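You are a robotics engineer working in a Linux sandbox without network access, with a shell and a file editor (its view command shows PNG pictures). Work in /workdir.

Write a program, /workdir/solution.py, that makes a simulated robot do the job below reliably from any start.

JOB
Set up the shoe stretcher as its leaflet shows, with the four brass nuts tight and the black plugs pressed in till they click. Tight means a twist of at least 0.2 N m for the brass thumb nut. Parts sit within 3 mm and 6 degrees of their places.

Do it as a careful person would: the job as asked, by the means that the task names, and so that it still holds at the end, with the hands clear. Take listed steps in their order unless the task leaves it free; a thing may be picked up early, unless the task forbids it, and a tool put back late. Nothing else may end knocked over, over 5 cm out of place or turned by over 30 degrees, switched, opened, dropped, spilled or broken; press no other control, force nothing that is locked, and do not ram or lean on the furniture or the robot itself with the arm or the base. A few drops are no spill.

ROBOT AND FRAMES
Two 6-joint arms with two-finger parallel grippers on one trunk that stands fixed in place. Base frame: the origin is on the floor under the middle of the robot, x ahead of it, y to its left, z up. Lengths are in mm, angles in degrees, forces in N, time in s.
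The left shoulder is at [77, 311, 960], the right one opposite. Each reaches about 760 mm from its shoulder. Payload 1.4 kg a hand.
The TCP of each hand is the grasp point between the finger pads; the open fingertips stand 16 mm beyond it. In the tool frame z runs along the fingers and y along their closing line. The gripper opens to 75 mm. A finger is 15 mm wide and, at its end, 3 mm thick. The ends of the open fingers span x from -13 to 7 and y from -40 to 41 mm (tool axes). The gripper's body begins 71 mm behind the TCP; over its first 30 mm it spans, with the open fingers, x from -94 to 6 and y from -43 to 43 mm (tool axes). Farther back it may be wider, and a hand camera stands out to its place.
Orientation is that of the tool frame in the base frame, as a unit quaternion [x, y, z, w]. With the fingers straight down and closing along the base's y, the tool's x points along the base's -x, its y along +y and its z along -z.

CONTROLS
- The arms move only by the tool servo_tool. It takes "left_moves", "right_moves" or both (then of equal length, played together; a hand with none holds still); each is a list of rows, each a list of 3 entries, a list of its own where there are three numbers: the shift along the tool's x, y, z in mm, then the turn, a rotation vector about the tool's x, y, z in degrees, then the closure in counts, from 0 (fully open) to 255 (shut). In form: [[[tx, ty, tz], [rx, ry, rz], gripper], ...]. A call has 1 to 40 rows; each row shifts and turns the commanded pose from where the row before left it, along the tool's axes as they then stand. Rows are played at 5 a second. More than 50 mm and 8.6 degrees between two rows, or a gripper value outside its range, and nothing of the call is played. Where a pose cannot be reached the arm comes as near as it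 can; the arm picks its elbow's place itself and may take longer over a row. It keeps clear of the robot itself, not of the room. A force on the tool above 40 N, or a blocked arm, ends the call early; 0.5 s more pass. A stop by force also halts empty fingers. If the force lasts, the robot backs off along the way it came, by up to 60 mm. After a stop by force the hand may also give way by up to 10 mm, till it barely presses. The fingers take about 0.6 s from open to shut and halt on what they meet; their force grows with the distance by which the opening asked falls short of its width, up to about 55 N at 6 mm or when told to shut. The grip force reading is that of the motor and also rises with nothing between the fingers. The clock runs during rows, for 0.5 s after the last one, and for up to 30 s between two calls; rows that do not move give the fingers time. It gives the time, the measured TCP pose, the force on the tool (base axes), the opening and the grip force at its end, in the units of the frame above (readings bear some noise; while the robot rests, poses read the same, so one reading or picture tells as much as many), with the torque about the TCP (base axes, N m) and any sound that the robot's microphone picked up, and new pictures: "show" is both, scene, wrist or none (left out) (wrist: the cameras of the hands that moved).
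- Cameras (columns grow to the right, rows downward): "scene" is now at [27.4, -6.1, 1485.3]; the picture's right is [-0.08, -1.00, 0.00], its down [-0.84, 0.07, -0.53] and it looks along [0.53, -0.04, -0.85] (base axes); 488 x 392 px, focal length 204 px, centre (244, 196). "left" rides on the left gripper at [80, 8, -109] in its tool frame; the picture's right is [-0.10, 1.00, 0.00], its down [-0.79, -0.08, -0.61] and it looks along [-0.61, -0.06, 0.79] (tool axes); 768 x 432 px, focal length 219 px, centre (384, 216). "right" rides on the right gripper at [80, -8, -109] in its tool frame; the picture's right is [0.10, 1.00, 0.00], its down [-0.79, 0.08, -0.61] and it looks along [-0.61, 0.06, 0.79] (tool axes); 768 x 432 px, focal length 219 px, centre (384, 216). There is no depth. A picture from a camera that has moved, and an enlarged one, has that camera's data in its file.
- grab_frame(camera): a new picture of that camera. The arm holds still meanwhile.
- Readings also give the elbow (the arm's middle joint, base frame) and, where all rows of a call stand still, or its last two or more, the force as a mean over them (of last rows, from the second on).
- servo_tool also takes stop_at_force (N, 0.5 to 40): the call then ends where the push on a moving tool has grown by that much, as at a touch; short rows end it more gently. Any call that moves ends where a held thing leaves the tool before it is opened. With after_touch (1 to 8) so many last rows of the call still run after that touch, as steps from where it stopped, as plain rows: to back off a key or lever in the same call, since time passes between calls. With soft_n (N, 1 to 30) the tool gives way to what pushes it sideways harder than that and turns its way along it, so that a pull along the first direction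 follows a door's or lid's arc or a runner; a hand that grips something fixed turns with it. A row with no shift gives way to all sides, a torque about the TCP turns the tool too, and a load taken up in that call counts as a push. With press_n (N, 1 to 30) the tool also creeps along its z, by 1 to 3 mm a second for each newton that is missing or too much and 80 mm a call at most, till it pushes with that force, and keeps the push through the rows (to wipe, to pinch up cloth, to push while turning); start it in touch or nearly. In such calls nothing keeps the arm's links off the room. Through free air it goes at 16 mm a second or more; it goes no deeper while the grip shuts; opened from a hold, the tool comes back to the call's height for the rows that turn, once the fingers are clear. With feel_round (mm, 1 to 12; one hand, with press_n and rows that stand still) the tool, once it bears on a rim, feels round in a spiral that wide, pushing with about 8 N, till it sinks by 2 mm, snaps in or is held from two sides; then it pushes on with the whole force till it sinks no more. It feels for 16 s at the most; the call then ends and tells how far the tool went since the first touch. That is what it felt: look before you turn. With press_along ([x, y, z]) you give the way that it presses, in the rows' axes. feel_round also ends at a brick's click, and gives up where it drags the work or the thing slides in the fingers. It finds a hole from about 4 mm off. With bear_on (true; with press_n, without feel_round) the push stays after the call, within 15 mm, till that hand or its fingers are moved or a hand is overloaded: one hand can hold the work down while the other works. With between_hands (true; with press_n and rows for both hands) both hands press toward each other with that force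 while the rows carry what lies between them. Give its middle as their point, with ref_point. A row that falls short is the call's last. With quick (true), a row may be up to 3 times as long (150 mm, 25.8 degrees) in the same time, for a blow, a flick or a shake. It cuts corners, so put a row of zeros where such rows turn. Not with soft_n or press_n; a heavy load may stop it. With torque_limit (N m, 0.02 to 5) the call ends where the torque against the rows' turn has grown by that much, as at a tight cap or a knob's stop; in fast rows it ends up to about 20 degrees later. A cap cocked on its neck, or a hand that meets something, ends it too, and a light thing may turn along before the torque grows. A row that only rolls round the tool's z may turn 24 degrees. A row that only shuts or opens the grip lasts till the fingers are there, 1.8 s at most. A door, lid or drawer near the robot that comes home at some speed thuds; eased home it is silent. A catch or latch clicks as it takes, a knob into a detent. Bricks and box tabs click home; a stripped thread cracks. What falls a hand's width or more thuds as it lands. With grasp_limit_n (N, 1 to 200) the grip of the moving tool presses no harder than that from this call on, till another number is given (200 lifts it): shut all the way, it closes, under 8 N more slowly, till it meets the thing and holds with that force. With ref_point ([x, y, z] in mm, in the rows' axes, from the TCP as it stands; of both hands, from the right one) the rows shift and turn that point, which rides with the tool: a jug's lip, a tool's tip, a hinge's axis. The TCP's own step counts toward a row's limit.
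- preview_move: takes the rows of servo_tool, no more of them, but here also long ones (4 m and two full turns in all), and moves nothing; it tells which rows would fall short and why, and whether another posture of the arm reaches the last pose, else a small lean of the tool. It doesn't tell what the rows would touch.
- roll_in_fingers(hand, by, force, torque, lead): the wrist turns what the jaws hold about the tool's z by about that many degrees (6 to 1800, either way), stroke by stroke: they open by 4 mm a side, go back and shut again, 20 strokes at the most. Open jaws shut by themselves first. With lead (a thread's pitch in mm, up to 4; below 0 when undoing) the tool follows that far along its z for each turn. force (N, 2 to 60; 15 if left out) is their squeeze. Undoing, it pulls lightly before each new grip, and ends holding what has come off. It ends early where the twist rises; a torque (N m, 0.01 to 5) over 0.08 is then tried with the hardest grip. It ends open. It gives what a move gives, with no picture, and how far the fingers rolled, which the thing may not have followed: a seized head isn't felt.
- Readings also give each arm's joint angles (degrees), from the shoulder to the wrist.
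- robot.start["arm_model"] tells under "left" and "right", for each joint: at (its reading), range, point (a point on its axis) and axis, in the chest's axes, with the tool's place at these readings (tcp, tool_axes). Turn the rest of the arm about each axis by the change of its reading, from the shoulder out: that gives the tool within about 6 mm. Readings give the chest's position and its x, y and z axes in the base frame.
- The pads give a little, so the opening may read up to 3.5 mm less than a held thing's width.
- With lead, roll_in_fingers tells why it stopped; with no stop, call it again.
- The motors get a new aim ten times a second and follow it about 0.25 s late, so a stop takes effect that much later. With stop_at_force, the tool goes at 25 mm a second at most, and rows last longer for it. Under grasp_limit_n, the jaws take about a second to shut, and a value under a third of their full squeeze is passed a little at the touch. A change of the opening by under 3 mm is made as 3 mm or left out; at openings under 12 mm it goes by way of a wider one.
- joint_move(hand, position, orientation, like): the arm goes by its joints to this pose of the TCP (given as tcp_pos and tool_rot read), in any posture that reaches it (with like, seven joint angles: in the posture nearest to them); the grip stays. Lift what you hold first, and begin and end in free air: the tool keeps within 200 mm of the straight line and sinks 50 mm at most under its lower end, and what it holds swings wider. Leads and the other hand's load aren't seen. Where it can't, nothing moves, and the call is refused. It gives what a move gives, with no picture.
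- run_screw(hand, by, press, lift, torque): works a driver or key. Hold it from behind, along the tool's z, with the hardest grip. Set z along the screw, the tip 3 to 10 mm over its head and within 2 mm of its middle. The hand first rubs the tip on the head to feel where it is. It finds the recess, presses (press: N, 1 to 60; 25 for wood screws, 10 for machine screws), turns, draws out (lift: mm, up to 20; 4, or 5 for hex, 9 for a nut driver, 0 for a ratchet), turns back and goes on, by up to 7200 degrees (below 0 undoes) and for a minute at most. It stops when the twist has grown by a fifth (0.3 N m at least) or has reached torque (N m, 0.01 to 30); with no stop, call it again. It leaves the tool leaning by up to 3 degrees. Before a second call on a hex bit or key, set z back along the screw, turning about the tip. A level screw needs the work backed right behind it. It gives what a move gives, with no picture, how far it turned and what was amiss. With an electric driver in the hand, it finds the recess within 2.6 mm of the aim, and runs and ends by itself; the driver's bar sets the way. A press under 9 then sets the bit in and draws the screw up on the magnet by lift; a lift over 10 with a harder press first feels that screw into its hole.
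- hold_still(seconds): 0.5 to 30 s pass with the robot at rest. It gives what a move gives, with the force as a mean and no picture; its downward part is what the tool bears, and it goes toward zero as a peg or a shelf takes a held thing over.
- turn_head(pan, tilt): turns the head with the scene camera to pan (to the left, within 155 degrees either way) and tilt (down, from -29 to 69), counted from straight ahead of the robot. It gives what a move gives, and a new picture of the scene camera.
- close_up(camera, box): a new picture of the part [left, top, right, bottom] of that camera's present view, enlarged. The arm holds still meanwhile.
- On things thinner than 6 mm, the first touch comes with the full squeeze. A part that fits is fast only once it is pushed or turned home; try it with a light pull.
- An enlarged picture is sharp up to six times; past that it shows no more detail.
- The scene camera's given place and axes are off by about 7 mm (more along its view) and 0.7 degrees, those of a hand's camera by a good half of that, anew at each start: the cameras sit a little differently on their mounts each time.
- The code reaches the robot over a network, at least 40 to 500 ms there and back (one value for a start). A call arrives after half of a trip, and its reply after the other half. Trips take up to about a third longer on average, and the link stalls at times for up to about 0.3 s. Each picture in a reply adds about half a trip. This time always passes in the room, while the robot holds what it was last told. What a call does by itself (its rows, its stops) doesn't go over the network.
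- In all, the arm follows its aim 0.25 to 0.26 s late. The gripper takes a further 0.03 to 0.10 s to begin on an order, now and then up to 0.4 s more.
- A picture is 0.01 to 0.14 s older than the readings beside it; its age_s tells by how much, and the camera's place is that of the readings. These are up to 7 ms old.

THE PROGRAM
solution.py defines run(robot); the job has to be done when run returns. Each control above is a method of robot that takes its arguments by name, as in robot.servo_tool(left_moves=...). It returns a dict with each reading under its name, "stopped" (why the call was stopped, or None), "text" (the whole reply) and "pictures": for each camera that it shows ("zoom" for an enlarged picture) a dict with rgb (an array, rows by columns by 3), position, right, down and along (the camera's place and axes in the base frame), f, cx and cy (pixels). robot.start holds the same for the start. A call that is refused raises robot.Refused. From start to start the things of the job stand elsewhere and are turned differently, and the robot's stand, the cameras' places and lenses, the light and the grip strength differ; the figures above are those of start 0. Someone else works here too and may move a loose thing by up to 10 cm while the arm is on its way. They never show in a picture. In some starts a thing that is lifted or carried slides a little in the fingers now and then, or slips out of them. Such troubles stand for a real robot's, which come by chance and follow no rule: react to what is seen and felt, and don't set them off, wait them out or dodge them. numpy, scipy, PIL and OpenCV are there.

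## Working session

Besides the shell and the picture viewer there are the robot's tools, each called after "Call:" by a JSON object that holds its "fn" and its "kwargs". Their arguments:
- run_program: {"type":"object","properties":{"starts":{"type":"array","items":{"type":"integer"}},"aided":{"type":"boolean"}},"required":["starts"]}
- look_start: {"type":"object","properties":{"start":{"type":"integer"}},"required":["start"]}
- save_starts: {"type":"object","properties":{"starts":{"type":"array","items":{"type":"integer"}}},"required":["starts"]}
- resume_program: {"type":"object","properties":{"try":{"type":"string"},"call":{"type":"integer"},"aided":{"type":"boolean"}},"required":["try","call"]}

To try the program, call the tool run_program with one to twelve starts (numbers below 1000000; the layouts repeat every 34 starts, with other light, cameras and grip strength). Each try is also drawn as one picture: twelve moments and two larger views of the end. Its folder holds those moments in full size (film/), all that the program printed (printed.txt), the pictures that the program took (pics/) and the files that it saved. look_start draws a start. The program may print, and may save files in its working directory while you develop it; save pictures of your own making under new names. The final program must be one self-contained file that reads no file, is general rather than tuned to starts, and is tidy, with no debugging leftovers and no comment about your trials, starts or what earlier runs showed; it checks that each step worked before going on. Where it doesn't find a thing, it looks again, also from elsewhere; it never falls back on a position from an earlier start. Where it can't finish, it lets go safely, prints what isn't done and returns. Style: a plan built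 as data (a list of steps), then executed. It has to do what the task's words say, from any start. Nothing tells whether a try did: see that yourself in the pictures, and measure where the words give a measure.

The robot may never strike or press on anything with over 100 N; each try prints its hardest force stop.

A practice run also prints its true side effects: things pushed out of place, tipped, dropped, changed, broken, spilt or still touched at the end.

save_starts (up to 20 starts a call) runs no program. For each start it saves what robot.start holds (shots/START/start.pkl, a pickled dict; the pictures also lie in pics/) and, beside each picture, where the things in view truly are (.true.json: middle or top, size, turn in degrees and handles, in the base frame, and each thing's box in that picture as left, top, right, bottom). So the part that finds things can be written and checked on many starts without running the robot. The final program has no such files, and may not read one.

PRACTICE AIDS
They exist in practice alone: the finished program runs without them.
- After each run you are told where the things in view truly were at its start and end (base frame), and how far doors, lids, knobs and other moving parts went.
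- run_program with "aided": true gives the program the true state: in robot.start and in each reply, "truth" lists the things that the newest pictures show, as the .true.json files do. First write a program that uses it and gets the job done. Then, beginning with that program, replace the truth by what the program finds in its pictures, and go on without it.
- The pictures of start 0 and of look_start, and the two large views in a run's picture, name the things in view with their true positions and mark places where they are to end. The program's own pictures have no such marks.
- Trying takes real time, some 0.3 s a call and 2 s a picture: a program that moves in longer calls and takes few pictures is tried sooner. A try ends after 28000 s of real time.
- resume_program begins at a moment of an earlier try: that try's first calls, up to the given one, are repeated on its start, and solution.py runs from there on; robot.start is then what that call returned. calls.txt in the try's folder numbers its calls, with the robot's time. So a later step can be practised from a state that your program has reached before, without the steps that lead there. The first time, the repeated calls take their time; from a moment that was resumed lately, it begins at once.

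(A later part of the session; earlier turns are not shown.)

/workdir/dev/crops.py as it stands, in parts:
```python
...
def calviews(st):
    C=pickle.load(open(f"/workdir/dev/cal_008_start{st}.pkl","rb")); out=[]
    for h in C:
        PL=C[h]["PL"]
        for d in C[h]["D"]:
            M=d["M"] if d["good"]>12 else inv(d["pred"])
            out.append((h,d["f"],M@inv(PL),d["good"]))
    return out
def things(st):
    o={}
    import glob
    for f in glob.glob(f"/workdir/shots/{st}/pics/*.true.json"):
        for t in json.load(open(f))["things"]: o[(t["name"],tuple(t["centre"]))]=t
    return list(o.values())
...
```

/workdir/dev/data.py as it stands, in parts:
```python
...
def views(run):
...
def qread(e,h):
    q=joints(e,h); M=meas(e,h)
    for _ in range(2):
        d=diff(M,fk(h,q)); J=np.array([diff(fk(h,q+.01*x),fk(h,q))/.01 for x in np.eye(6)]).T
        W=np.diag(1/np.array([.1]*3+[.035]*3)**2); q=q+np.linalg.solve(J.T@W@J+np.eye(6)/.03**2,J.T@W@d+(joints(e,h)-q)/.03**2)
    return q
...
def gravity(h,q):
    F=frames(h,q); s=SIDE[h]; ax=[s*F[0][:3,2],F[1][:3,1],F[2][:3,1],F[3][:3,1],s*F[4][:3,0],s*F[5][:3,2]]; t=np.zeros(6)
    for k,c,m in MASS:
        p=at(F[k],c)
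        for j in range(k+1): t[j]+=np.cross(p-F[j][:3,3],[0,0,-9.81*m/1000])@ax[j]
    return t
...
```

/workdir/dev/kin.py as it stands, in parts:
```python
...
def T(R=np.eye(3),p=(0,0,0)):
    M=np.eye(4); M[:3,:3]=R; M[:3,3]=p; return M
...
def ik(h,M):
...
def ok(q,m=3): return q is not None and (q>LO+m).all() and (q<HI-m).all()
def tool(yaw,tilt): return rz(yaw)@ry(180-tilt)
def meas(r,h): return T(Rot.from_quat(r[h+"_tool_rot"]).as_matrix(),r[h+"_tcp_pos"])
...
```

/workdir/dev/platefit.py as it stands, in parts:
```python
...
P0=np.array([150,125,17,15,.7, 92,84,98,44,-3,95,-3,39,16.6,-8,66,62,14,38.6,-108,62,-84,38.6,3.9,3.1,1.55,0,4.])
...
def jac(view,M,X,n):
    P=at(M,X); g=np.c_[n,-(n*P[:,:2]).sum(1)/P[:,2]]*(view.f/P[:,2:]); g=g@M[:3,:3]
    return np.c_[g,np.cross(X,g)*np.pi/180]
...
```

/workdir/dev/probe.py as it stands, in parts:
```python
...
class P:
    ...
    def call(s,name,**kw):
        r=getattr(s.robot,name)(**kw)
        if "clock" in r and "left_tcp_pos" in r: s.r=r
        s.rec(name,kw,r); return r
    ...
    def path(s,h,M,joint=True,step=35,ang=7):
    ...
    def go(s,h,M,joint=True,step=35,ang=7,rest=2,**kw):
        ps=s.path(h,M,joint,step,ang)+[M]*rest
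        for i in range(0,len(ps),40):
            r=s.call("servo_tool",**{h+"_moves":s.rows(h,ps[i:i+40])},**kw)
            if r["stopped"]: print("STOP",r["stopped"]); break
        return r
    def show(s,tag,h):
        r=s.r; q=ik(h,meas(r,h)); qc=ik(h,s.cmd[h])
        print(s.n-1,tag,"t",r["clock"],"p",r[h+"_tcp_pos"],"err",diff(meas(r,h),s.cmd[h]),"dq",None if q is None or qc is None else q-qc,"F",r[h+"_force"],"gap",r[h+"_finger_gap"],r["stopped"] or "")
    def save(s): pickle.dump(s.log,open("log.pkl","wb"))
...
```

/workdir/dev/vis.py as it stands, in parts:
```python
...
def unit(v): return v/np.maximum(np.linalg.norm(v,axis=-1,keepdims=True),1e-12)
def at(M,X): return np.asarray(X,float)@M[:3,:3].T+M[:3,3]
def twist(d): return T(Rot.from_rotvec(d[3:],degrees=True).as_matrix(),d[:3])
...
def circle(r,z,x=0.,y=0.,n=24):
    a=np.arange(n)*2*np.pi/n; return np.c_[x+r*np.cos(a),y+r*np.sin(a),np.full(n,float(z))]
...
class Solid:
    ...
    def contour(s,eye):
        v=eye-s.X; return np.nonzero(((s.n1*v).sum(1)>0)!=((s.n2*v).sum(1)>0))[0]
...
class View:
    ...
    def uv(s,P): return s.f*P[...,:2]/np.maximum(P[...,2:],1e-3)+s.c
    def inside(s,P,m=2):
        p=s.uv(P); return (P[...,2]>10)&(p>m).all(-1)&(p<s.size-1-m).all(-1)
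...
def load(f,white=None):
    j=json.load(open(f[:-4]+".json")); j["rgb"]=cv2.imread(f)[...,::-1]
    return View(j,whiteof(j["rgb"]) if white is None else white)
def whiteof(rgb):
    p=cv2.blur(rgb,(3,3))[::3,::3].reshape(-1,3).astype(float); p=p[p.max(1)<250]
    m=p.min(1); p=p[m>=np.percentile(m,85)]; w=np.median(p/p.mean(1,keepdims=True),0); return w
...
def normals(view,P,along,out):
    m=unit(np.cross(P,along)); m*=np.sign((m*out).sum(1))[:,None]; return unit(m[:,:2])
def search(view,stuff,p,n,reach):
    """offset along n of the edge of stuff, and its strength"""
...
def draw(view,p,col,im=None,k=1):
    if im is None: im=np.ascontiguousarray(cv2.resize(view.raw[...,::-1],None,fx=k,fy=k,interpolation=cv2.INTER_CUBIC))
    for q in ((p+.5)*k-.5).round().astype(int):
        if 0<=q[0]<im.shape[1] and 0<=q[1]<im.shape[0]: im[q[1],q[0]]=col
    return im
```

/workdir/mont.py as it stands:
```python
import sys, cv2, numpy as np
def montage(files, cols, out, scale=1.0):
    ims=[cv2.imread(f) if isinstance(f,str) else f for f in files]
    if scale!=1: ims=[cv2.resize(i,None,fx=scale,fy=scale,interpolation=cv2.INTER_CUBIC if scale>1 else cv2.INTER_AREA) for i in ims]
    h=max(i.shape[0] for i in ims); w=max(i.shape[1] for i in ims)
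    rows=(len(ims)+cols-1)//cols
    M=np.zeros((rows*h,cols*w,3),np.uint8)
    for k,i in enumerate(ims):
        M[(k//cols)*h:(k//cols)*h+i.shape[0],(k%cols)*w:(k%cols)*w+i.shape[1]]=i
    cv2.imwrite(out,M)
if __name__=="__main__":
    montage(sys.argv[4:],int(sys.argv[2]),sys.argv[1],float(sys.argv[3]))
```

View /workdir/v/a.png

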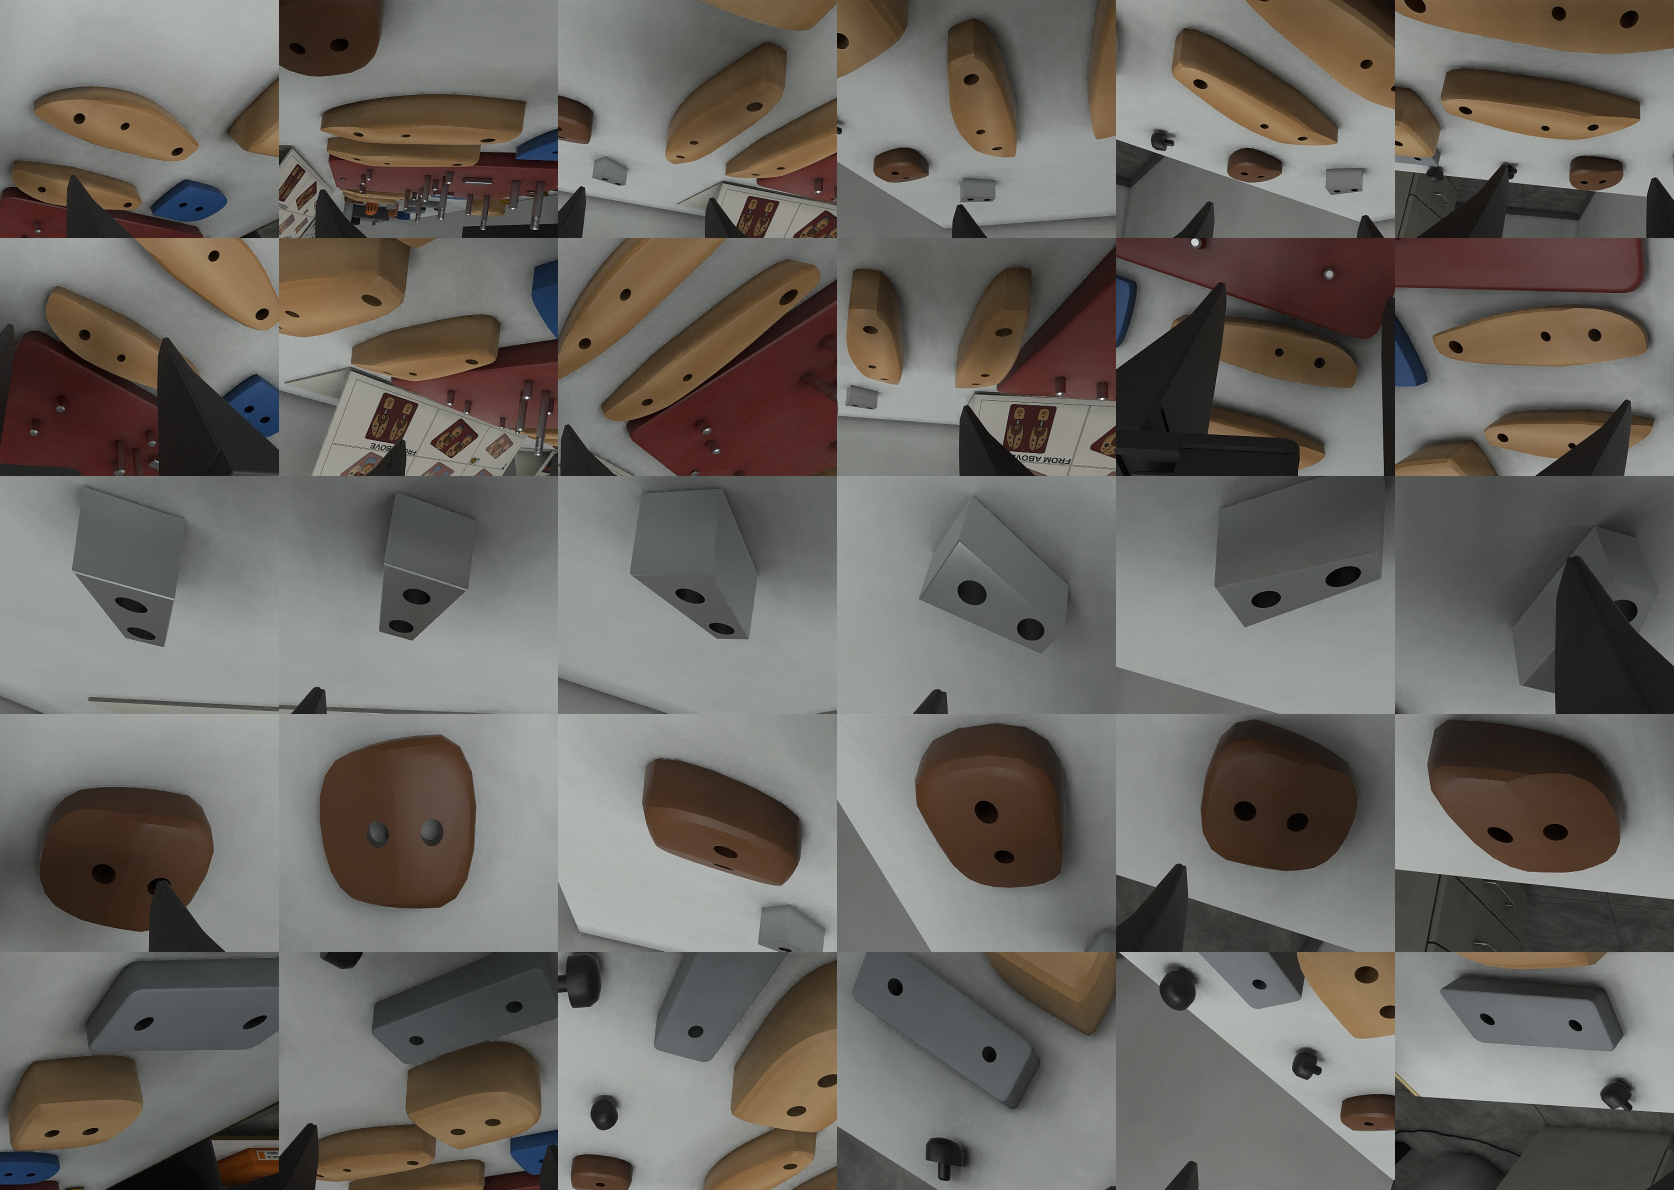

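```bash
cd /workdir/dev && cat > shapefit.py <<'EOF'
from crops import *
from data import *
from platefit import jac
def mirror(h): return h+[(x,-y) for x,y in h[::-1] if y]
INIT={
"outer":dict(stuff="wood",sym=0,out=[(-16,3),(-14,11),(0,15),(20,18),(35,19),(50,19),(67,16),(78,13.5),(90,9),(100,4),(110,-2),(122,-13),(129,-22),(128,-25),(100,-26),(75,-27),(60,-26),(47,-24),(20,-19),(0,-14),(-13,-8)],top=[26,70,.1,95,.15],edge=[3,3],holes=[(0,0,4.3),(95,-11,4.3),(59.4,-.4,3.3)]),
"inner":dict(stuff="wood",sym=0,out=[(-16,1),(-14,8),(0,12),(19,18),(46,23),(62,24.5),(76,25),(100,25),(122,24),(137,21),(134,9),(126,0),(116,-7),(104,-12),(92,-16),(80,-17.5),(69,-18),(54,-17.5),(39,-16),(9,-12),(-13,-9)],top=[26,75,.1,100,.15],edge=[3,3],holes=[(0,0,4.3),(101,5,4.3),(67.3,1,3.3)]),
"riser":dict(stuff="blue",sym=1,out=[(-25,0),(-24,9),(-21,16),(-16,22),(-9,26),(0,28.5),(12,29),(28,28),(44,26),(46,13),(47,0)],top=[12,200,0,200,0],edge=[.6,.6],holes=[(0,0,4.3),(24,0,4.3)]),
"heel":dict(stuff="wood",sym=1,out=[(-25,0),(-24,9),(-21,16),(-16,22),(-9,26),(0,28.5),(12,29),(28,28),(44,26),(46,13),(47,0)],top=[34,200,0,200,0],edge=[5,5],holes=[(0,0,4.3),(24,0,4.3)]),
"instep":dict(stuff="brown",sym=1,out=[(-20,0),(-19,12),(-16,22),(-10,27),(0,29),(11,29),(22,27),(33,23),(40,16),(43,8),(44,0)],top=[20,11,.3,200,0],edge=[4,4],holes=[(0,0,4.3),(22,0,4.3)]),
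"wedge":dict(stuff="edge",sym=1,out=[(-12,13.3),(31,6.5)],top=[26,200,0,200,0],edge=[.5,.5],holes=[(0,0,4.3),(22,0,4.3)]),
}
def pack(d): return np.r_[np.ravel(d["out"]),d["top"],d["edge"],np.ravel(d["holes"])].astype(float)
def unpack(d,v):
    n=2*len(d["out"]); return d|dict(out=[tuple(x) for x in v[:n].reshape(-1,2)],top=list(v[n:n+5]),edge=list(v[n+5:n+7]),holes=[tuple(x) for x in v[n+7:].reshape(-1,3)])
def height(d,x): H,a,s,b,t=d["top"]; return H-s*np.maximum(0,x-a)-t*np.maximum(0,x-b)
def points(d,m,d0):
    o=np.array(d["out"])
    if d["sym"]: o=np.vstack([o,(o*[1,-1])[::-1][np.array(d0["out"])[::-1,1]!=0]])
    e=unit(np.roll(o,-1,0)-o); e0=np.roll(e,1,0); n=(e+e0)[:,::-1]*[-1,1]/(1+(e*e0).sum(1))[:,None]; n=n/np.maximum(1,np.linalg.norm(n,axis=1,keepdims=True)/1.5)
    a,c=d["edge"]; L=[np.c_[o,0*o[:,0]]]
    for i,dr in ((0,c),(.3*a,.3*c),(a,0)) if a>1 or d0["edge"][0]>1 else ((0,c),(a,0)):
        p=o-i*n; L.append(np.c_[p,height(d,p[:,0])-dr])
    return np.vstack(L)*[1,m,1]
def rims(d,m,n=16):
    X=np.vstack([circle(r,0,x,y,n) for x,y,r in d["holes"]]); X[:,2]=height(d,X[:,0]); o=np.tile(circle(1,0,n=n),(len(d["holes"]),1))
    o[:,2]=(height(d,X[:,0]+.01*o[:,0])-X[:,2])/.01; al=np.roll(X.reshape(-1,n,3),-1,1)-np.roll(X.reshape(-1,n,3),1,1)
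    return X*[1,m,1],unit(al.reshape(-1,3))*[1,m,1],o*[1,m,1]
def zoomviews(run,st):
    C=pickle.load(open(f"/workdir/dev/cal_008_start{st}.pkl","rb"))["right"]; c=C["c"]; log,vs=views(run); out=[]
    for k,f,e in vs:
        if k!="zoom": continue
        q=qread(e["state"],"right"); pe=[x for x in log if x["n"]<e["n"] and x["call"]=="servo_tool"][-1]
        K=C["PL"]@inv(C["PL"]@twist(c[24:30]))@fk("right",q+c[:6]+c[6:12]*gravity("right",q))@C["mount"]@twist(c[18:24])
        out.append((f,inv(K)))
    return out
def meas_(v,M,so,R,stuff,mm):
    eye=inv(M)[:3,3]; k=so.contour(eye); k=k[v.inside(at(M,so.X[k]),6)]; X,al,o=R
    j=np.nonzero(v.inside(at(M,X),6)&(unit(eye-X)[:,2]>.35))[0]; res=[]
    for st,Xs,als,os_,idx,ln in ((stuff,so.X[k],so.along[k],(so.n1+so.n2)[k],k,so.length[k]),("hole",X[j],al[j],o[j],-1-j,np.full(len(j),1.7))):
        if not len(idx): continue
        P=at(M,Xs); n=normals(v,P,als@M[:3,:3].T,os_@M[:3,:3].T); p=v.uv(P)
        off,w=search(v,st,p,n,int(np.clip((mm if st!="hole" else min(mm,3))*v.f/np.median(P[:,2]),2,40)))
        res.append((idx,p+off[:,None]*n,n,w*np.minimum(1,ln*v.f/P[:,2]/3)))
    return [np.concatenate(x) for x in zip(*res)] if res else None
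def XX(so,idx,P,R):
    X=np.zeros((len(idx),3)); a=idx>=0; k=idx[a]; X[a]=P[so.ia[k]]*(1-so.t[k,None])+P[so.ib[k]]*so.t[k,None]; X[~a]=R[-1-idx[~a]]; return X
if __name__=="__main__":
  import os
  OUT=pickle.load(open("shapes.pkl","rb")) if os.path.exists("shapes.pkl") else {}
  VV={st:[(load(f),M) for h,f,M,g in calviews(st) if g>12] for st in (7,)}
  wh=np.median([whiteof(v.raw) for v,M in VV[7][:40]],0)
  VV[7]+=[(load(f,wh),M) for f,M in zoomviews("015_start7",7)]
  for kind in sys.argv[1:]:
    d0=INIT[kind]; th=pack(d0); th0=th.copy(); obs=[]; n2=2*len(d0["out"])
    sd=np.r_[np.where((th[:n2]==0)&(np.arange(n2)%2==1)&bool(d0["sym"]),1e-4,2.),[1,8,.1,8,.1] if d0["top"][3]<200 else [1,4,.1,1e-4,1e-4] if d0["top"][1]<200 else [1]+[1e-4]*4,np.array(d0["edge"])*.5,[1e-4,1e-4,.3],[1e-3,1e-3,.3],[1,1,.3][:3*(len(d0["holes"])-2)]]
    inst=[]
    for st in VV:
        for t in things(st):
            if {"heel":"heel block"}.get(kind,kind) not in t["name"]: continue
            m=-1 if "right" in t["name"] else 1; P=points(d0,m,d0); c=(P.max(0)+P.min(0))/2
            L=T(rz(t["yaw"]+90),(*t["centre"][:2],740))@T(p=(-c[0],-c[1],0)); ob=[]
            for v,M in VV[st]:
                Q=at(M@L,P)
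                if v.inside(Q).mean()>.9 and v.f/np.linalg.norm(Q.mean(0))>.75: ob.append([v,M,np.zeros(6)])
            if len(ob)>2: inst.append([m,L,ob])
    PR=np.diag(1/np.array([.7]*3+[.3]*3)**2)
    for rnd,mm in enumerate((14,12,8,6,4,3,3,3,2,2,1.5,1.5,1,1)):
        d=unpack(d0,th); A=np.diag(1/sd**2); B=(th0-th)/sd**2; st_=[]
        for I in inst:
            m,L,ob=I; P0=points(d,m,d0); so=Solid(P0,d["stuff"],2); R=rims(d,m)
            pert=[unpack(d0,th+.01*e) for e in np.eye(len(th))]; pert=[(points(x,m,d0),rims(x,m)[0]) for x in pert] if rnd>3 else None
            HL=np.diag([1e-3,1e-3,1e-2,1,1,1e-3]); gL=np.zeros(6)
            for o in ob:
                v,M,e=o; r_=meas_(v,M@L@twist(e),so,R,d["stuff"],mm)
                if r_ is None: continue
                idx,q,n,w=r_; X=XX(so,idx,P0,R[0])
                if kind=="wedge" and mm>4: w=w*(idx<0)+.05*w
                for it in range(3):
                    N=M@L@twist(e); P=at(N,X); r=((q-v.uv(P))*n).sum(1); J=jac(v,N,X,n); sc=np.maximum(.5,mm*v.f/P[:,2]/4); W=w/(1+(r/sc)**2)**2/sc**2/4
                    H=J.T@(W[:,None]*J); g=J.T@(W*r)
                    if it<2: e=e+np.linalg.solve(H+PR,g-PR@e)
                o[2]=e; S=np.linalg.inv(H+PR); HL+=PR-PR@S@PR; gL+=PR@(e+S@(g-PR@e)); st_.append(np.median(np.abs(r*P[:,2]/v.f)[w>.3]) if (w>.3).any() else 9)
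                if pert:
                    Jv=np.array([((XX(so,idx,a,b)-X)*J[:,:3]).sum(1)/.01 for a,b in pert]).T; Hx=J.T@(W[:,None]*Jv)
                    A+=Jv.T@(W[:,None]*Jv)-Hx.T@S@Hx; B+=Jv.T@(W*r)-Hx.T@S@(g-PR@e)
            dl=np.linalg.solve(HL,gL); I[1]=L@twist(dl)
            for o in ob: o[2]=o[2]-dl
        if rnd>3: th=th+np.linalg.solve(A,B)
    d=unpack(d0,th.round(2)); OUT[kind]=d; P=points(d,1,d0)
    print(kind,"res mm",np.median(st_).round(3),len(st_),"size",np.ptp(P,axis=0).round(1),"z",[round(I[1][2,3],1) for I in inst]); print("  ",{k:np.round(d[k],1 if k=="out" else 2).tolist() for k in ("out","top","edge","holes")})
    ims=[]
    for m,L,ob in inst:
        so=Solid(points(d,m,d0),"",.5)
        for v,M,e in sorted(ob,key=lambda o:-o[0].f/np.linalg.norm((o[1]@L)[:3,3]))[:8 if ob[-1][0].f>230 else 0]:
            N=M@L@twist(e); p=v.uv(at(N,np.vstack([so.X[so.contour(inv(N)[:3,3])],rims(d,m,40)[0]]))); ims.append(draw(v,p,(0,255,0))[:,100:-100])
    montage(ims[:6],3,f"/workdir/v/s_{kind}.png")
  pickle.dump(OUT,open("shapes.pkl","wb"))
EOF
time python3 shapefit.py outer inner riser heel instep wedge
```

```text
outer res mm 0.165 47 size [146.4  46.1  26. ] z [np.float64(740.1), np.float64(739.9)]
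   {'out': [[-17.4, 1.9], [-14.4, 11.7], [-0.1, 14.2], [20.9, 17.5], [35.3, 18.7], [50.1, 18.4], [66.3, 16.0], [78.0, 12.9], [90.0, 8.7], [100.8, 3.6], [111.1, -2.5], [123.4, -12.3], [129.1, -21.5], [128.6, -26.6], [101.4, -27.4], [74.2, -26.8], [59.8, -25.3], [47.2, -23.3], [19.3, -18.4], [-1.2, -13.6], [-13.6, -7.4]], 'top': [26.04, 70.18, 0.09, 103.31, 0.11], 'edge': [4.56, 3.07], 'holes': [[0.0, -0.0, 4.37], [95.0, -11.0, 4.1], [59.19, 0.02, 3.27]]}
inner res mm 0.202 56 size [154.5  41.9  25.5] z [np.float64(740.0), np.float64(739.8)]
   {'out': [[-17.4, 2.6], [-13.3, 7.4], [-1.2, 12.4], [18.4, 16.9], [46.3, 21.4], [62.5, 24.1], [75.3, 24.7], [99.5, 24.7], [123.3, 24.4], [135.5, 23.0], [137.1, 8.4], [129.6, -2.2], [117.4, -9.6], [104.9, -13.9], [91.9, -15.7], [80.0, -16.7], [69.1, -17.1], [53.9, -17.2], [37.7, -16.4], [8.9, -12.7], [-14.6, -8.6]], 'top': [25.49, 72.15, 0.07, 92.44, 0.13], 'edge': [1.84, 3.56], 'holes': [[-0.0, 0.0, 4.34], [101.0, 5.0, 4.17], [67.36, 0.85, 3.22]]}
riser res mm 0.086 27 size [72.3 58.  11.8] z [np.float64(740.3), np.float64(740.2)]
   {'out': [[-26.2, 0.0], [-25.3, 9.6], [-22.4, 16.9], [-17.2, 22.7], [-9.5, 26.3], [-0.1, 28.3], [10.9, 29.0], [28.6, 28.9], [42.7, 28.4], [45.6, 16.9], [46.1, -0.0]], 'top': [11.78, 200.0, 0.0, 200.0, 0.0], 'edge': [0.74, 0.54], 'holes': [[-0.0, 0.0, 4.4], [24.0, 0.0, 4.39]]}
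heel res mm 0.089 13 size [72. 58. 34.] z [np.float64(740.0), np.float64(740.1)]
   {'out': [[-26.0, -0.0], [-25.1, 9.7], [-22.3, 17.0], [-17.7, 22.3], [-9.6, 26.3], [0.0, 28.3], [11.5, 29.0], [28.4, 28.9], [42.8, 28.2], [45.7, 15.7], [46.0, -0.0]], 'top': [34.03, 200.0, 0.0, 200.0, 0.0], 'edge': [7.68, 6.83], 'holes': [[0.0, -0.0, 4.43], [24.0, -0.0, 4.37]]}
instep res mm 0.237 22 size [64.1 57.6 19.3] z [np.float64(739.0), np.float64(740.2)]
   {'out': [[-19.4, -0.0], [-18.5, 12.8], [-14.5, 22.3], [-8.4, 27.5], [-0.9, 28.8], [10.4, 28.3], [22.5, 27.4], [34.7, 24.3], [41.1, 17.5], [44.2, 8.4], [44.7, 0.0]], 'top': [19.33, 12.91, 0.28, 200.0, 0.0], 'edge': [3.19, 2.87], 'holes': [[-0.0, -0.0, 4.25], [22.0, 0.0, 4.35]]}
wedge res mm 0.181 25 size [41.8 26.7 26.8] z [np.float64(739.3), np.float64(740.5)]
   {'out': [[-10.6, 13.4], [31.2, 6.6]], 'top': [26.8, 200.0, 0.0, 200.0, 0.0], 'edge': [0.49, 0.45], 'holes': [[0.0, 0.0, 4.33], [22.0, -0.0, 4.32]]}
real	0m10.764s
user	0m14.418s
sys	0m0.376s
```

```bash
cd /workdir && python3 - <<'EOF'
import cv2,numpy as np
from mont import montage
montage([f"v/s_{k}.png" for k in ("outer","inner","instep","wedge")],2,"v/a.png",.56)
EOF
```

```text
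(no output)
```

View /workdir/v/a.png

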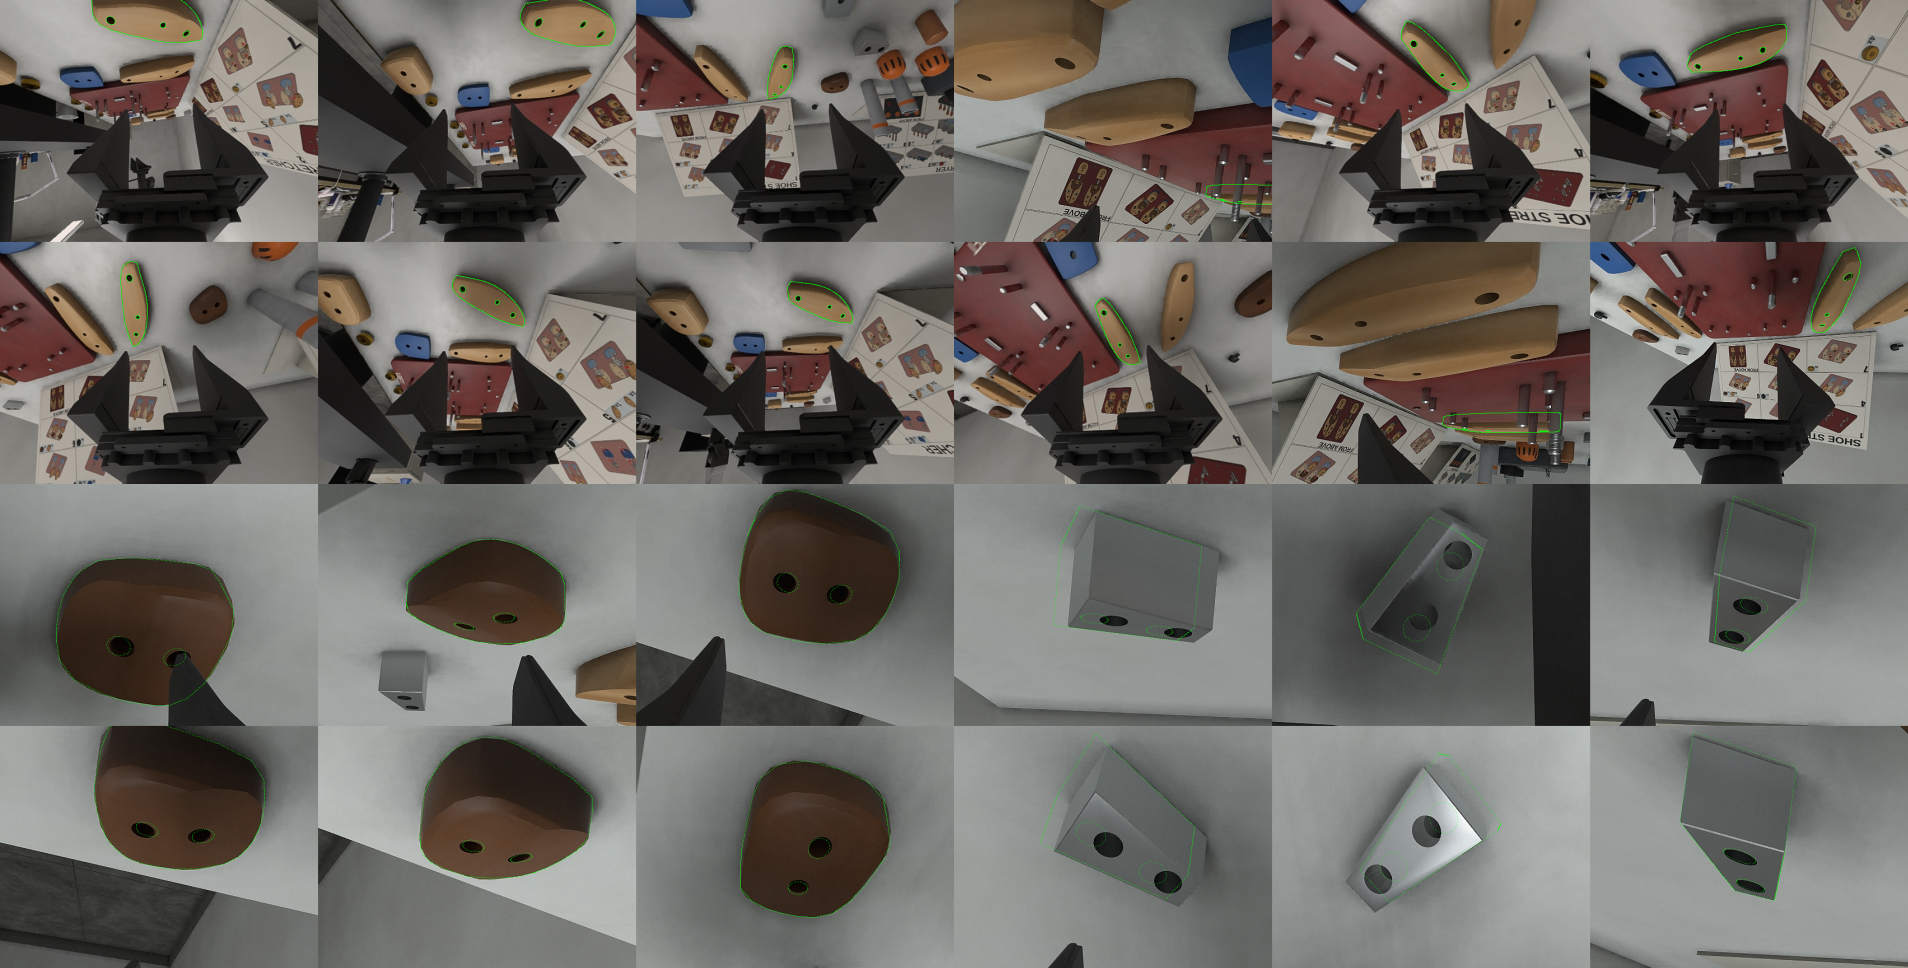

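```bash
cd /workdir/dev && python3 - <<'EOF'
s=open("shapefit.py").read()
s=s.replace("                v,M,e=o; r_=","                PR=np.diag(1/np.array([.7]*3+[.3]*3 if o[0].f<230 else [3]*3+[.6]*3)**2)\n                v,M,e=o; r_=")
s=s.replace('min(mm,3))','min(mm,5))').replace("for rnd,mm in enumerate((14,12,8,6,4,3,3,3,2,2,1.5,1.5,1,1))","for rnd,mm in enumerate((14,12,8,6,6,5,5,4,3,3,3,2,2,1.5,1.5,1,1,1,.7,.7))").replace("rnd>3","rnd>7")
s=s.replace("for m,L,ob in inst:\n        so=","for m,L,ob in inst[::-1]:\n        so=").replace("Q.mean(0))>.75","Q.mean(0))>.85")
s=s.replace("[1,8,.1,8,.1] if","[.05,8,.1,8,.1] if").replace("[1,4,.1,1e-4,1e-4]","[.05,4,.1,1e-4,1e-4]").replace("else [1]+[1e-4]*4","else [.05]+[1e-4]*4")
open("shapefit.py","w").write(s)
EOF
time python3 shapefit.py outer inner riser heel instep wedge; cd ..; python3 - <<'EOF'
from mont import montage
montage([f"v/s_{k}.png" for k in ("outer","inner","instep","wedge")],2,"v/a.png",.56)
EOF
```

```text
outer res mm 0.124 29 size [147.   46.2  26. ] z [np.float64(740.0), np.float64(740.2)]
   {'out': [[-17.3, 2.0], [-14.2, 11.8], [0.1, 14.2], [21.0, 17.5], [35.5, 18.8], [50.2, 18.4], [66.5, 16.0], [78.2, 12.9], [89.9, 8.7], [100.5, 3.7], [110.8, -2.3], [123.1, -12.0], [129.7, -22.0], [128.6, -26.8], [101.2, -27.4], [74.4, -26.8], [59.8, -25.3], [47.1, -23.3], [19.4, -18.4], [-0.8, -13.8], [-13.3, -7.6]], 'top': [26.01, 70.0, 0.08, 103.83, 0.12], 'edge': [4.58, 3.11], 'holes': [[0.0, -0.0, 4.46], [95.0, -11.0, 4.11], [59.28, -0.01, 3.34]]}
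inner res mm 0.17 33 size [154.1  41.8  26. ] z [np.float64(740.3), np.float64(739.6)]
   {'out': [[-17.4, 1.0], [-14.9, 6.4], [-1.1, 12.0], [19.1, 17.0], [46.2, 21.2], [62.7, 24.0], [75.9, 23.9], [100.0, 24.4], [123.1, 24.0], [135.2, 22.7], [136.6, 7.7], [128.2, -3.6], [116.2, -7.3], [106.9, -13.9], [92.6, -15.9], [79.8, -17.1], [69.0, -17.2], [54.5, -17.4], [37.8, -16.6], [9.3, -12.9], [-14.6, -9.0]], 'top': [25.99, 77.59, 0.1, 91.01, 0.09], 'edge': [3.72, 2.37], 'holes': [[-0.0, 0.0, 4.33], [101.0, 5.0, 4.27], [67.2, 0.62, 3.33]]}
riser res mm 0.053 16 size [72.1 57.9 12. ] z [np.float64(740.7), np.float64(740.2)]
   {'out': [[-26.2, 0.0], [-25.2, 9.3], [-22.3, 17.0], [-16.9, 22.9], [-9.4, 26.3], [-0.1, 28.2], [10.8, 29.0], [28.7, 28.9], [42.6, 28.3], [45.5, 16.7], [46.0, -0.0]], 'top': [11.98, 200.0, 0.0, 200.0, 0.0], 'edge': [0.52, 0.48], 'holes': [[-0.0, -0.0, 4.47], [24.0, -0.0, 4.46]]}
heel res mm 0.058 8 size [71.8 57.9 34. ] z [np.float64(740.6)]
   {'out': [[-26.0, -0.0], [-25.0, 10.0], [-22.3, 17.0], [-17.4, 22.7], [-9.3, 26.3], [0.1, 28.2], [11.4, 29.0], [28.4, 28.9], [42.7, 28.3], [45.6, 15.2], [45.9, -0.0]], 'top': [34.0, 200.0, 0.0, 200.0, 0.0], 'edge': [7.65, 6.84], 'holes': [[-0.0, -0.0, 4.46], [24.0, -0.0, 4.43]]}
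instep res mm 0.158 18 size [64.5 58.  20. ] z [np.float64(739.7)]
   {'out': [[-18.4, -0.0], [-17.7, 11.6], [-14.3, 20.9], [-9.0, 27.1], [-1.4, 29.0], [12.0, 28.8], [21.8, 28.0], [35.7, 25.2], [42.5, 18.3], [45.8, 8.4], [46.2, -0.0]], 'top': [19.99, 10.77, 0.26, 200.0, 0.0], 'edge': [4.93, 4.24], 'holes': [[0.0, 0.0, 4.45], [22.0, 0.0, 4.44]]}
wedge res mm 0.046 20 size [43.2 27.1 26. ] z [np.float64(740.2)]
   {'out': [[-12.1, 13.6], [31.1, 6.6]], 'top': [25.96, 200.0, 0.0, 200.0, 0.0], 'edge': [0.61, 0.71], 'holes': [[-0.0, -0.0, 4.52], [22.0, -0.0, 4.51]]}
real	0m10.721s
user	0m13.964s
sys	0m0.319s
```

View /workdir/v/a.png

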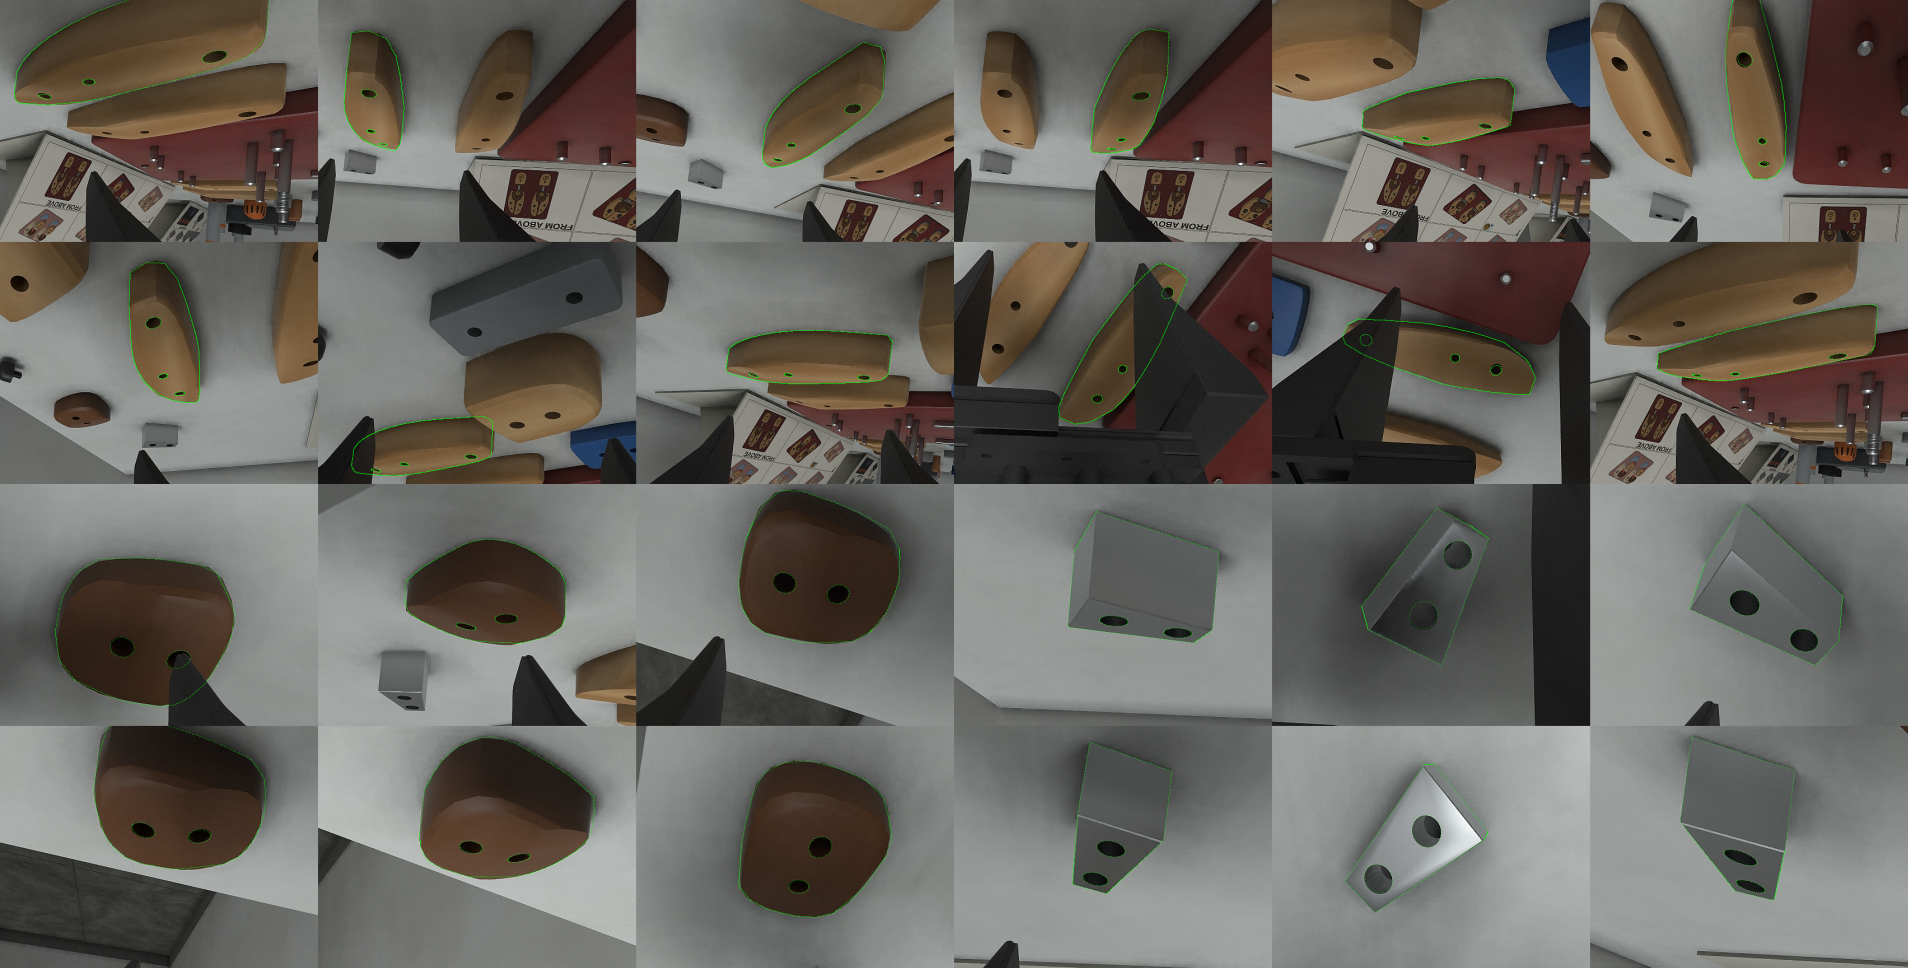

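```bash
cd /workdir
cat runs/009_start7/calls.txt | cut -c1-150 | tail -22; ls runs/009_start7/pics/*.png | tr '\n' ' '
```

```text
64 65.3 s servo_tool
65 66.2 s servo_tool
66 67.0 s servo_tool
67 67.8 s servo_tool
68 68.6 s servo_tool
69 69.4 s servo_tool
70 71.6 s servo_tool
71 73.4 s servo_tool
72 77.6 s servo_tool
73 77.8 s close_up
74 79.9 s servo_tool
75 80.0 s close_up
76 82.5 s servo_tool
77 82.7 s close_up
78 86.7 s servo_tool
79 86.8 s close_up
80 88.7 s servo_tool
81 88.8 s close_up
82 90.7 s servo_tool
83 92.5 s servo_tool
84 94.4 s servo_tool
85 96.3 s servo_tool
runs/009_start7/pics/000_left.png runs/009_start7/pics/000_right.png runs/009_start7/pics/000_scene.png runs/009_start7/pics/085_left.png runs/009_start7/pics/086_zoom.png runs/009_start7/pics/087_left.png runs/009_start7/pics/089_zoom.png runs/009_start7/pics/091_zoom.png runs/009_start7/pics/094_zoom.png runs/009_start7/pics/096_zoom.png runs/009_start7/pics/097_right.png runs/009_start7/pics/098_right.png runs/009_start7/pics/100_right.png runs/009_start7/pics/101_right.png 
```

```bash
cd /workdir && python3 - <<'EOF'
import cv2
from mont import montage
d="runs/009_start7/pics/"
a=[cv2.resize(cv2.imread(d+f)[150:432,200:640],None,fx=1.6,fy=1.6,interpolation=cv2.INTER_CUBIC) for f in ("000_right.png","098_right.png","101_right.png")]
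import numpy as np
g=lambda i:np.uint8(255*(i/255.)**.55)
montage([g(x) for x in a]+[g(cv2.imread(d+f)) for f in ("086_zoom.png","089_zoom.png","091_zoom.png","094_zoom.png","096_zoom.png")],3,"v/a.png",.85)
EOF
```

```text
(no output)
```

View /workdir/v/a.png

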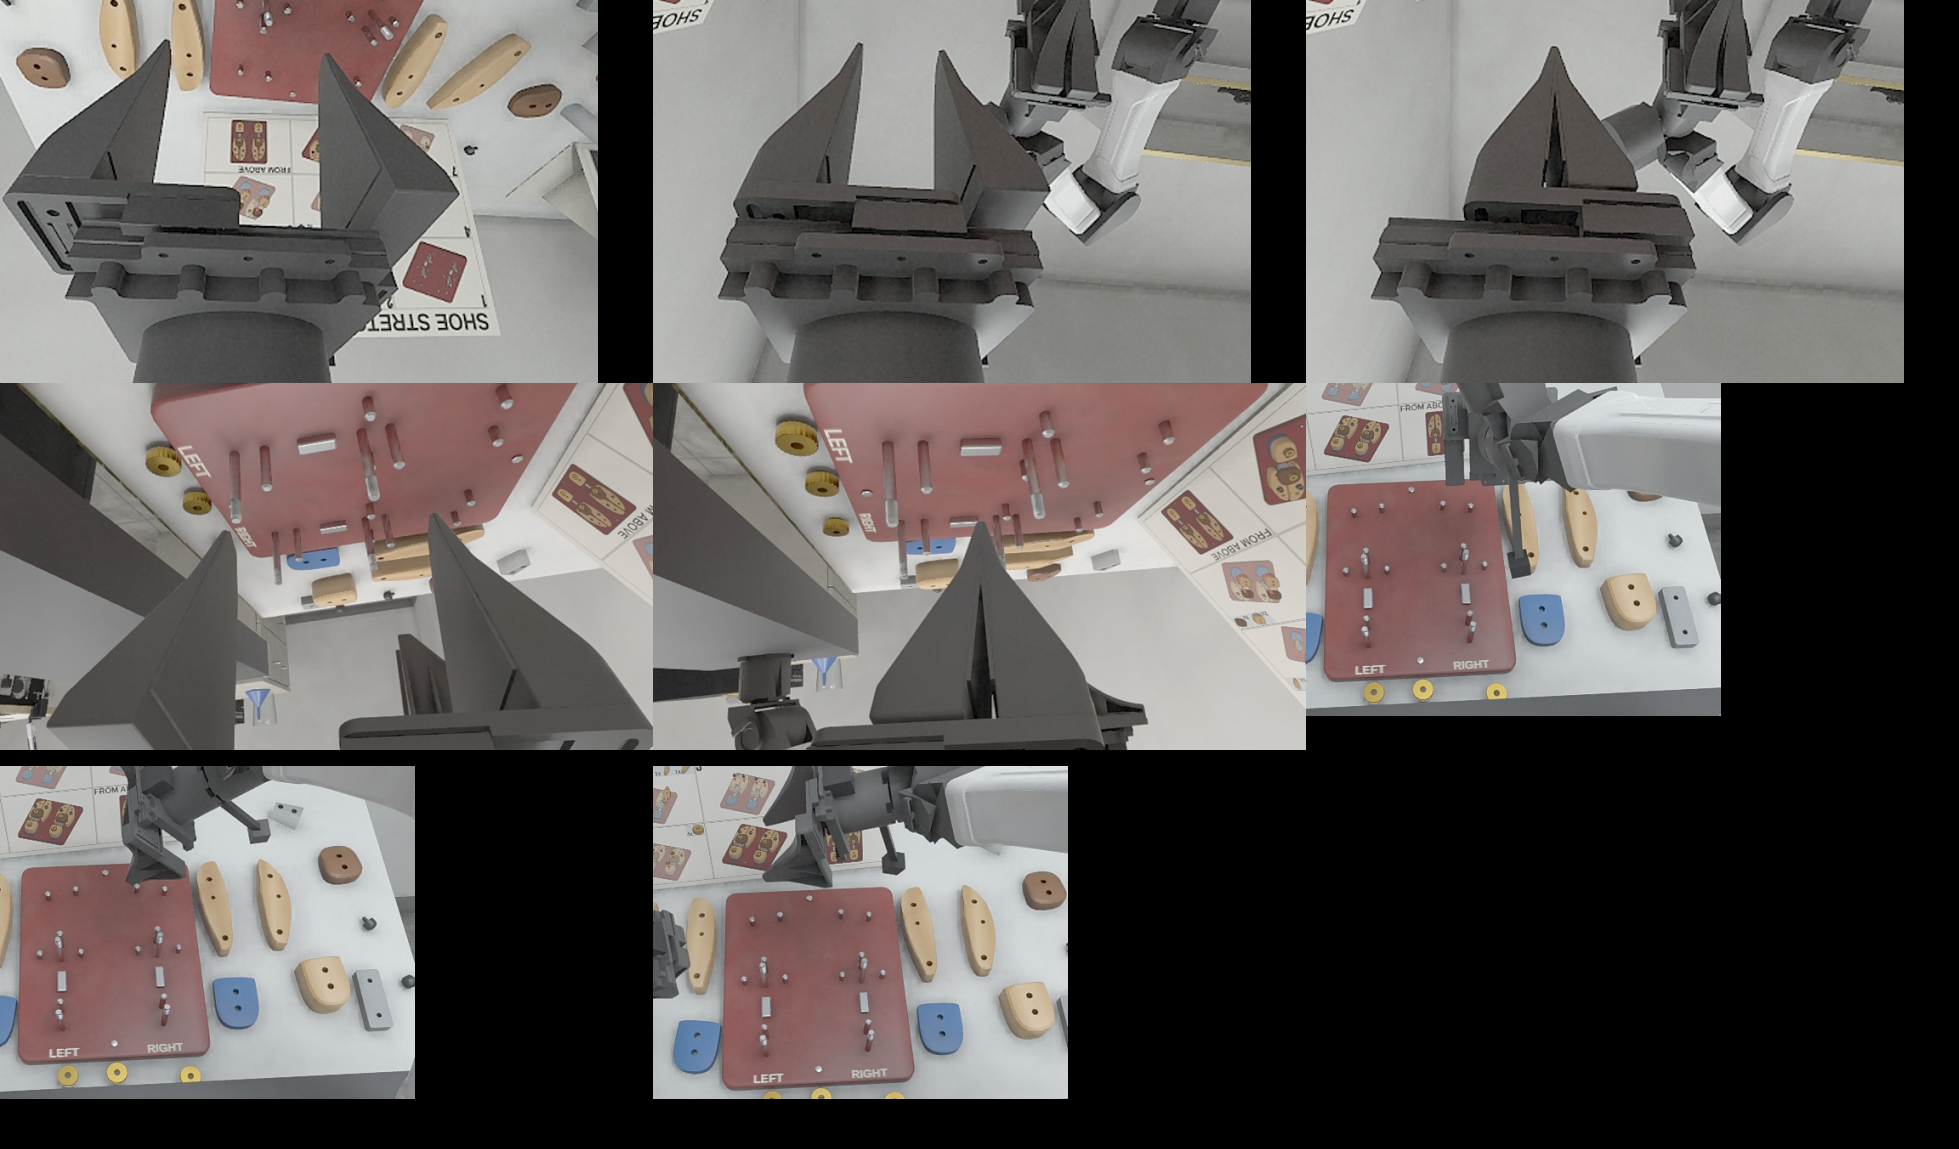

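```bash
cd /workdir && cat > solution.py <<'EOF'
import sys; sys.path.insert(0,"/workdir/dev")
from probe import *
from vis import at,twist,unit
def run(robot):
    p=P(robot); h="right"; rng=np.random.default_rng(0)
    p.go(h,T(tool(0,40),(380,-250,1100)))
    r=p.call("turn_head",pan=-20,tilt=30); pic=r["pictures"]["scene"]; e=np.array(pic["position"]); K=np.array([pic["right"],pic["down"],pic["along"]])
    for ax,sg,g in ((1,1,0),(1,-1,0),(0,1,0),(0,-1,0),(0,-1,150),(2,-1,0),(0,1,150)):
        best=None
        for k in range(30000):
            X=np.array([rng.uniform(280,520),rng.uniform(-400,0),rng.uniform(1080,1450)]); d=unit(X-e)*sg
            a=unit(np.cross(d,rng.normal(size=3))); R=np.roll(np.c_[d,a,np.cross(d,a)],ax,1)
            M=T(R,X); q=ik(h,M)
            if ok(q,5) and (K@unit(X-e))[2]>.88:
                c=np.linalg.norm(X-e)+.3*np.abs(q-ik(h,p.cmd[h])).sum()
                if best is None or c<best[0]: best=(c,M)
        if best is None: print("none",ax,sg); continue
        M=best[1]; p.grip[h]=g; p.go(h,M,rest=5); p.show("v",h); M=meas(p.r,h)
        for c,R in (((-15,0,-25),62),((-20,0,-80),150)):
            Q=K@(at(M,c)-e); u=pic["f"]*Q[:2]/Q[2]+[pic["cx"],pic["cy"]]; r=min(pic["f"]*R/Q[2],190); w=r*488/392; u=np.clip(u,[w,r],[488-w,392-r])
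            p.call("close_up",camera="scene",box=[int(u[0]-w),int(u[1]-r),int(u[0]+w),int(u[1]+r)]); p.log[-1]["state"]={k:v for k,v in p.r.items() if k!="pictures"}
    p.go(h,T(tool(0,80),(450,-300,1200)),rest=3)
    for g in (0,100,180,255):
        p.grip[h]=g; p.go(h,p.cmd[h],rest=6); p.call("close_up",camera=h,box=[250,150,520,302]); p.log[-1]["state"]={k:v for k,v in p.r.items() if k!="pictures"}
    p.save()
EOF
```

```text
(no output)
```

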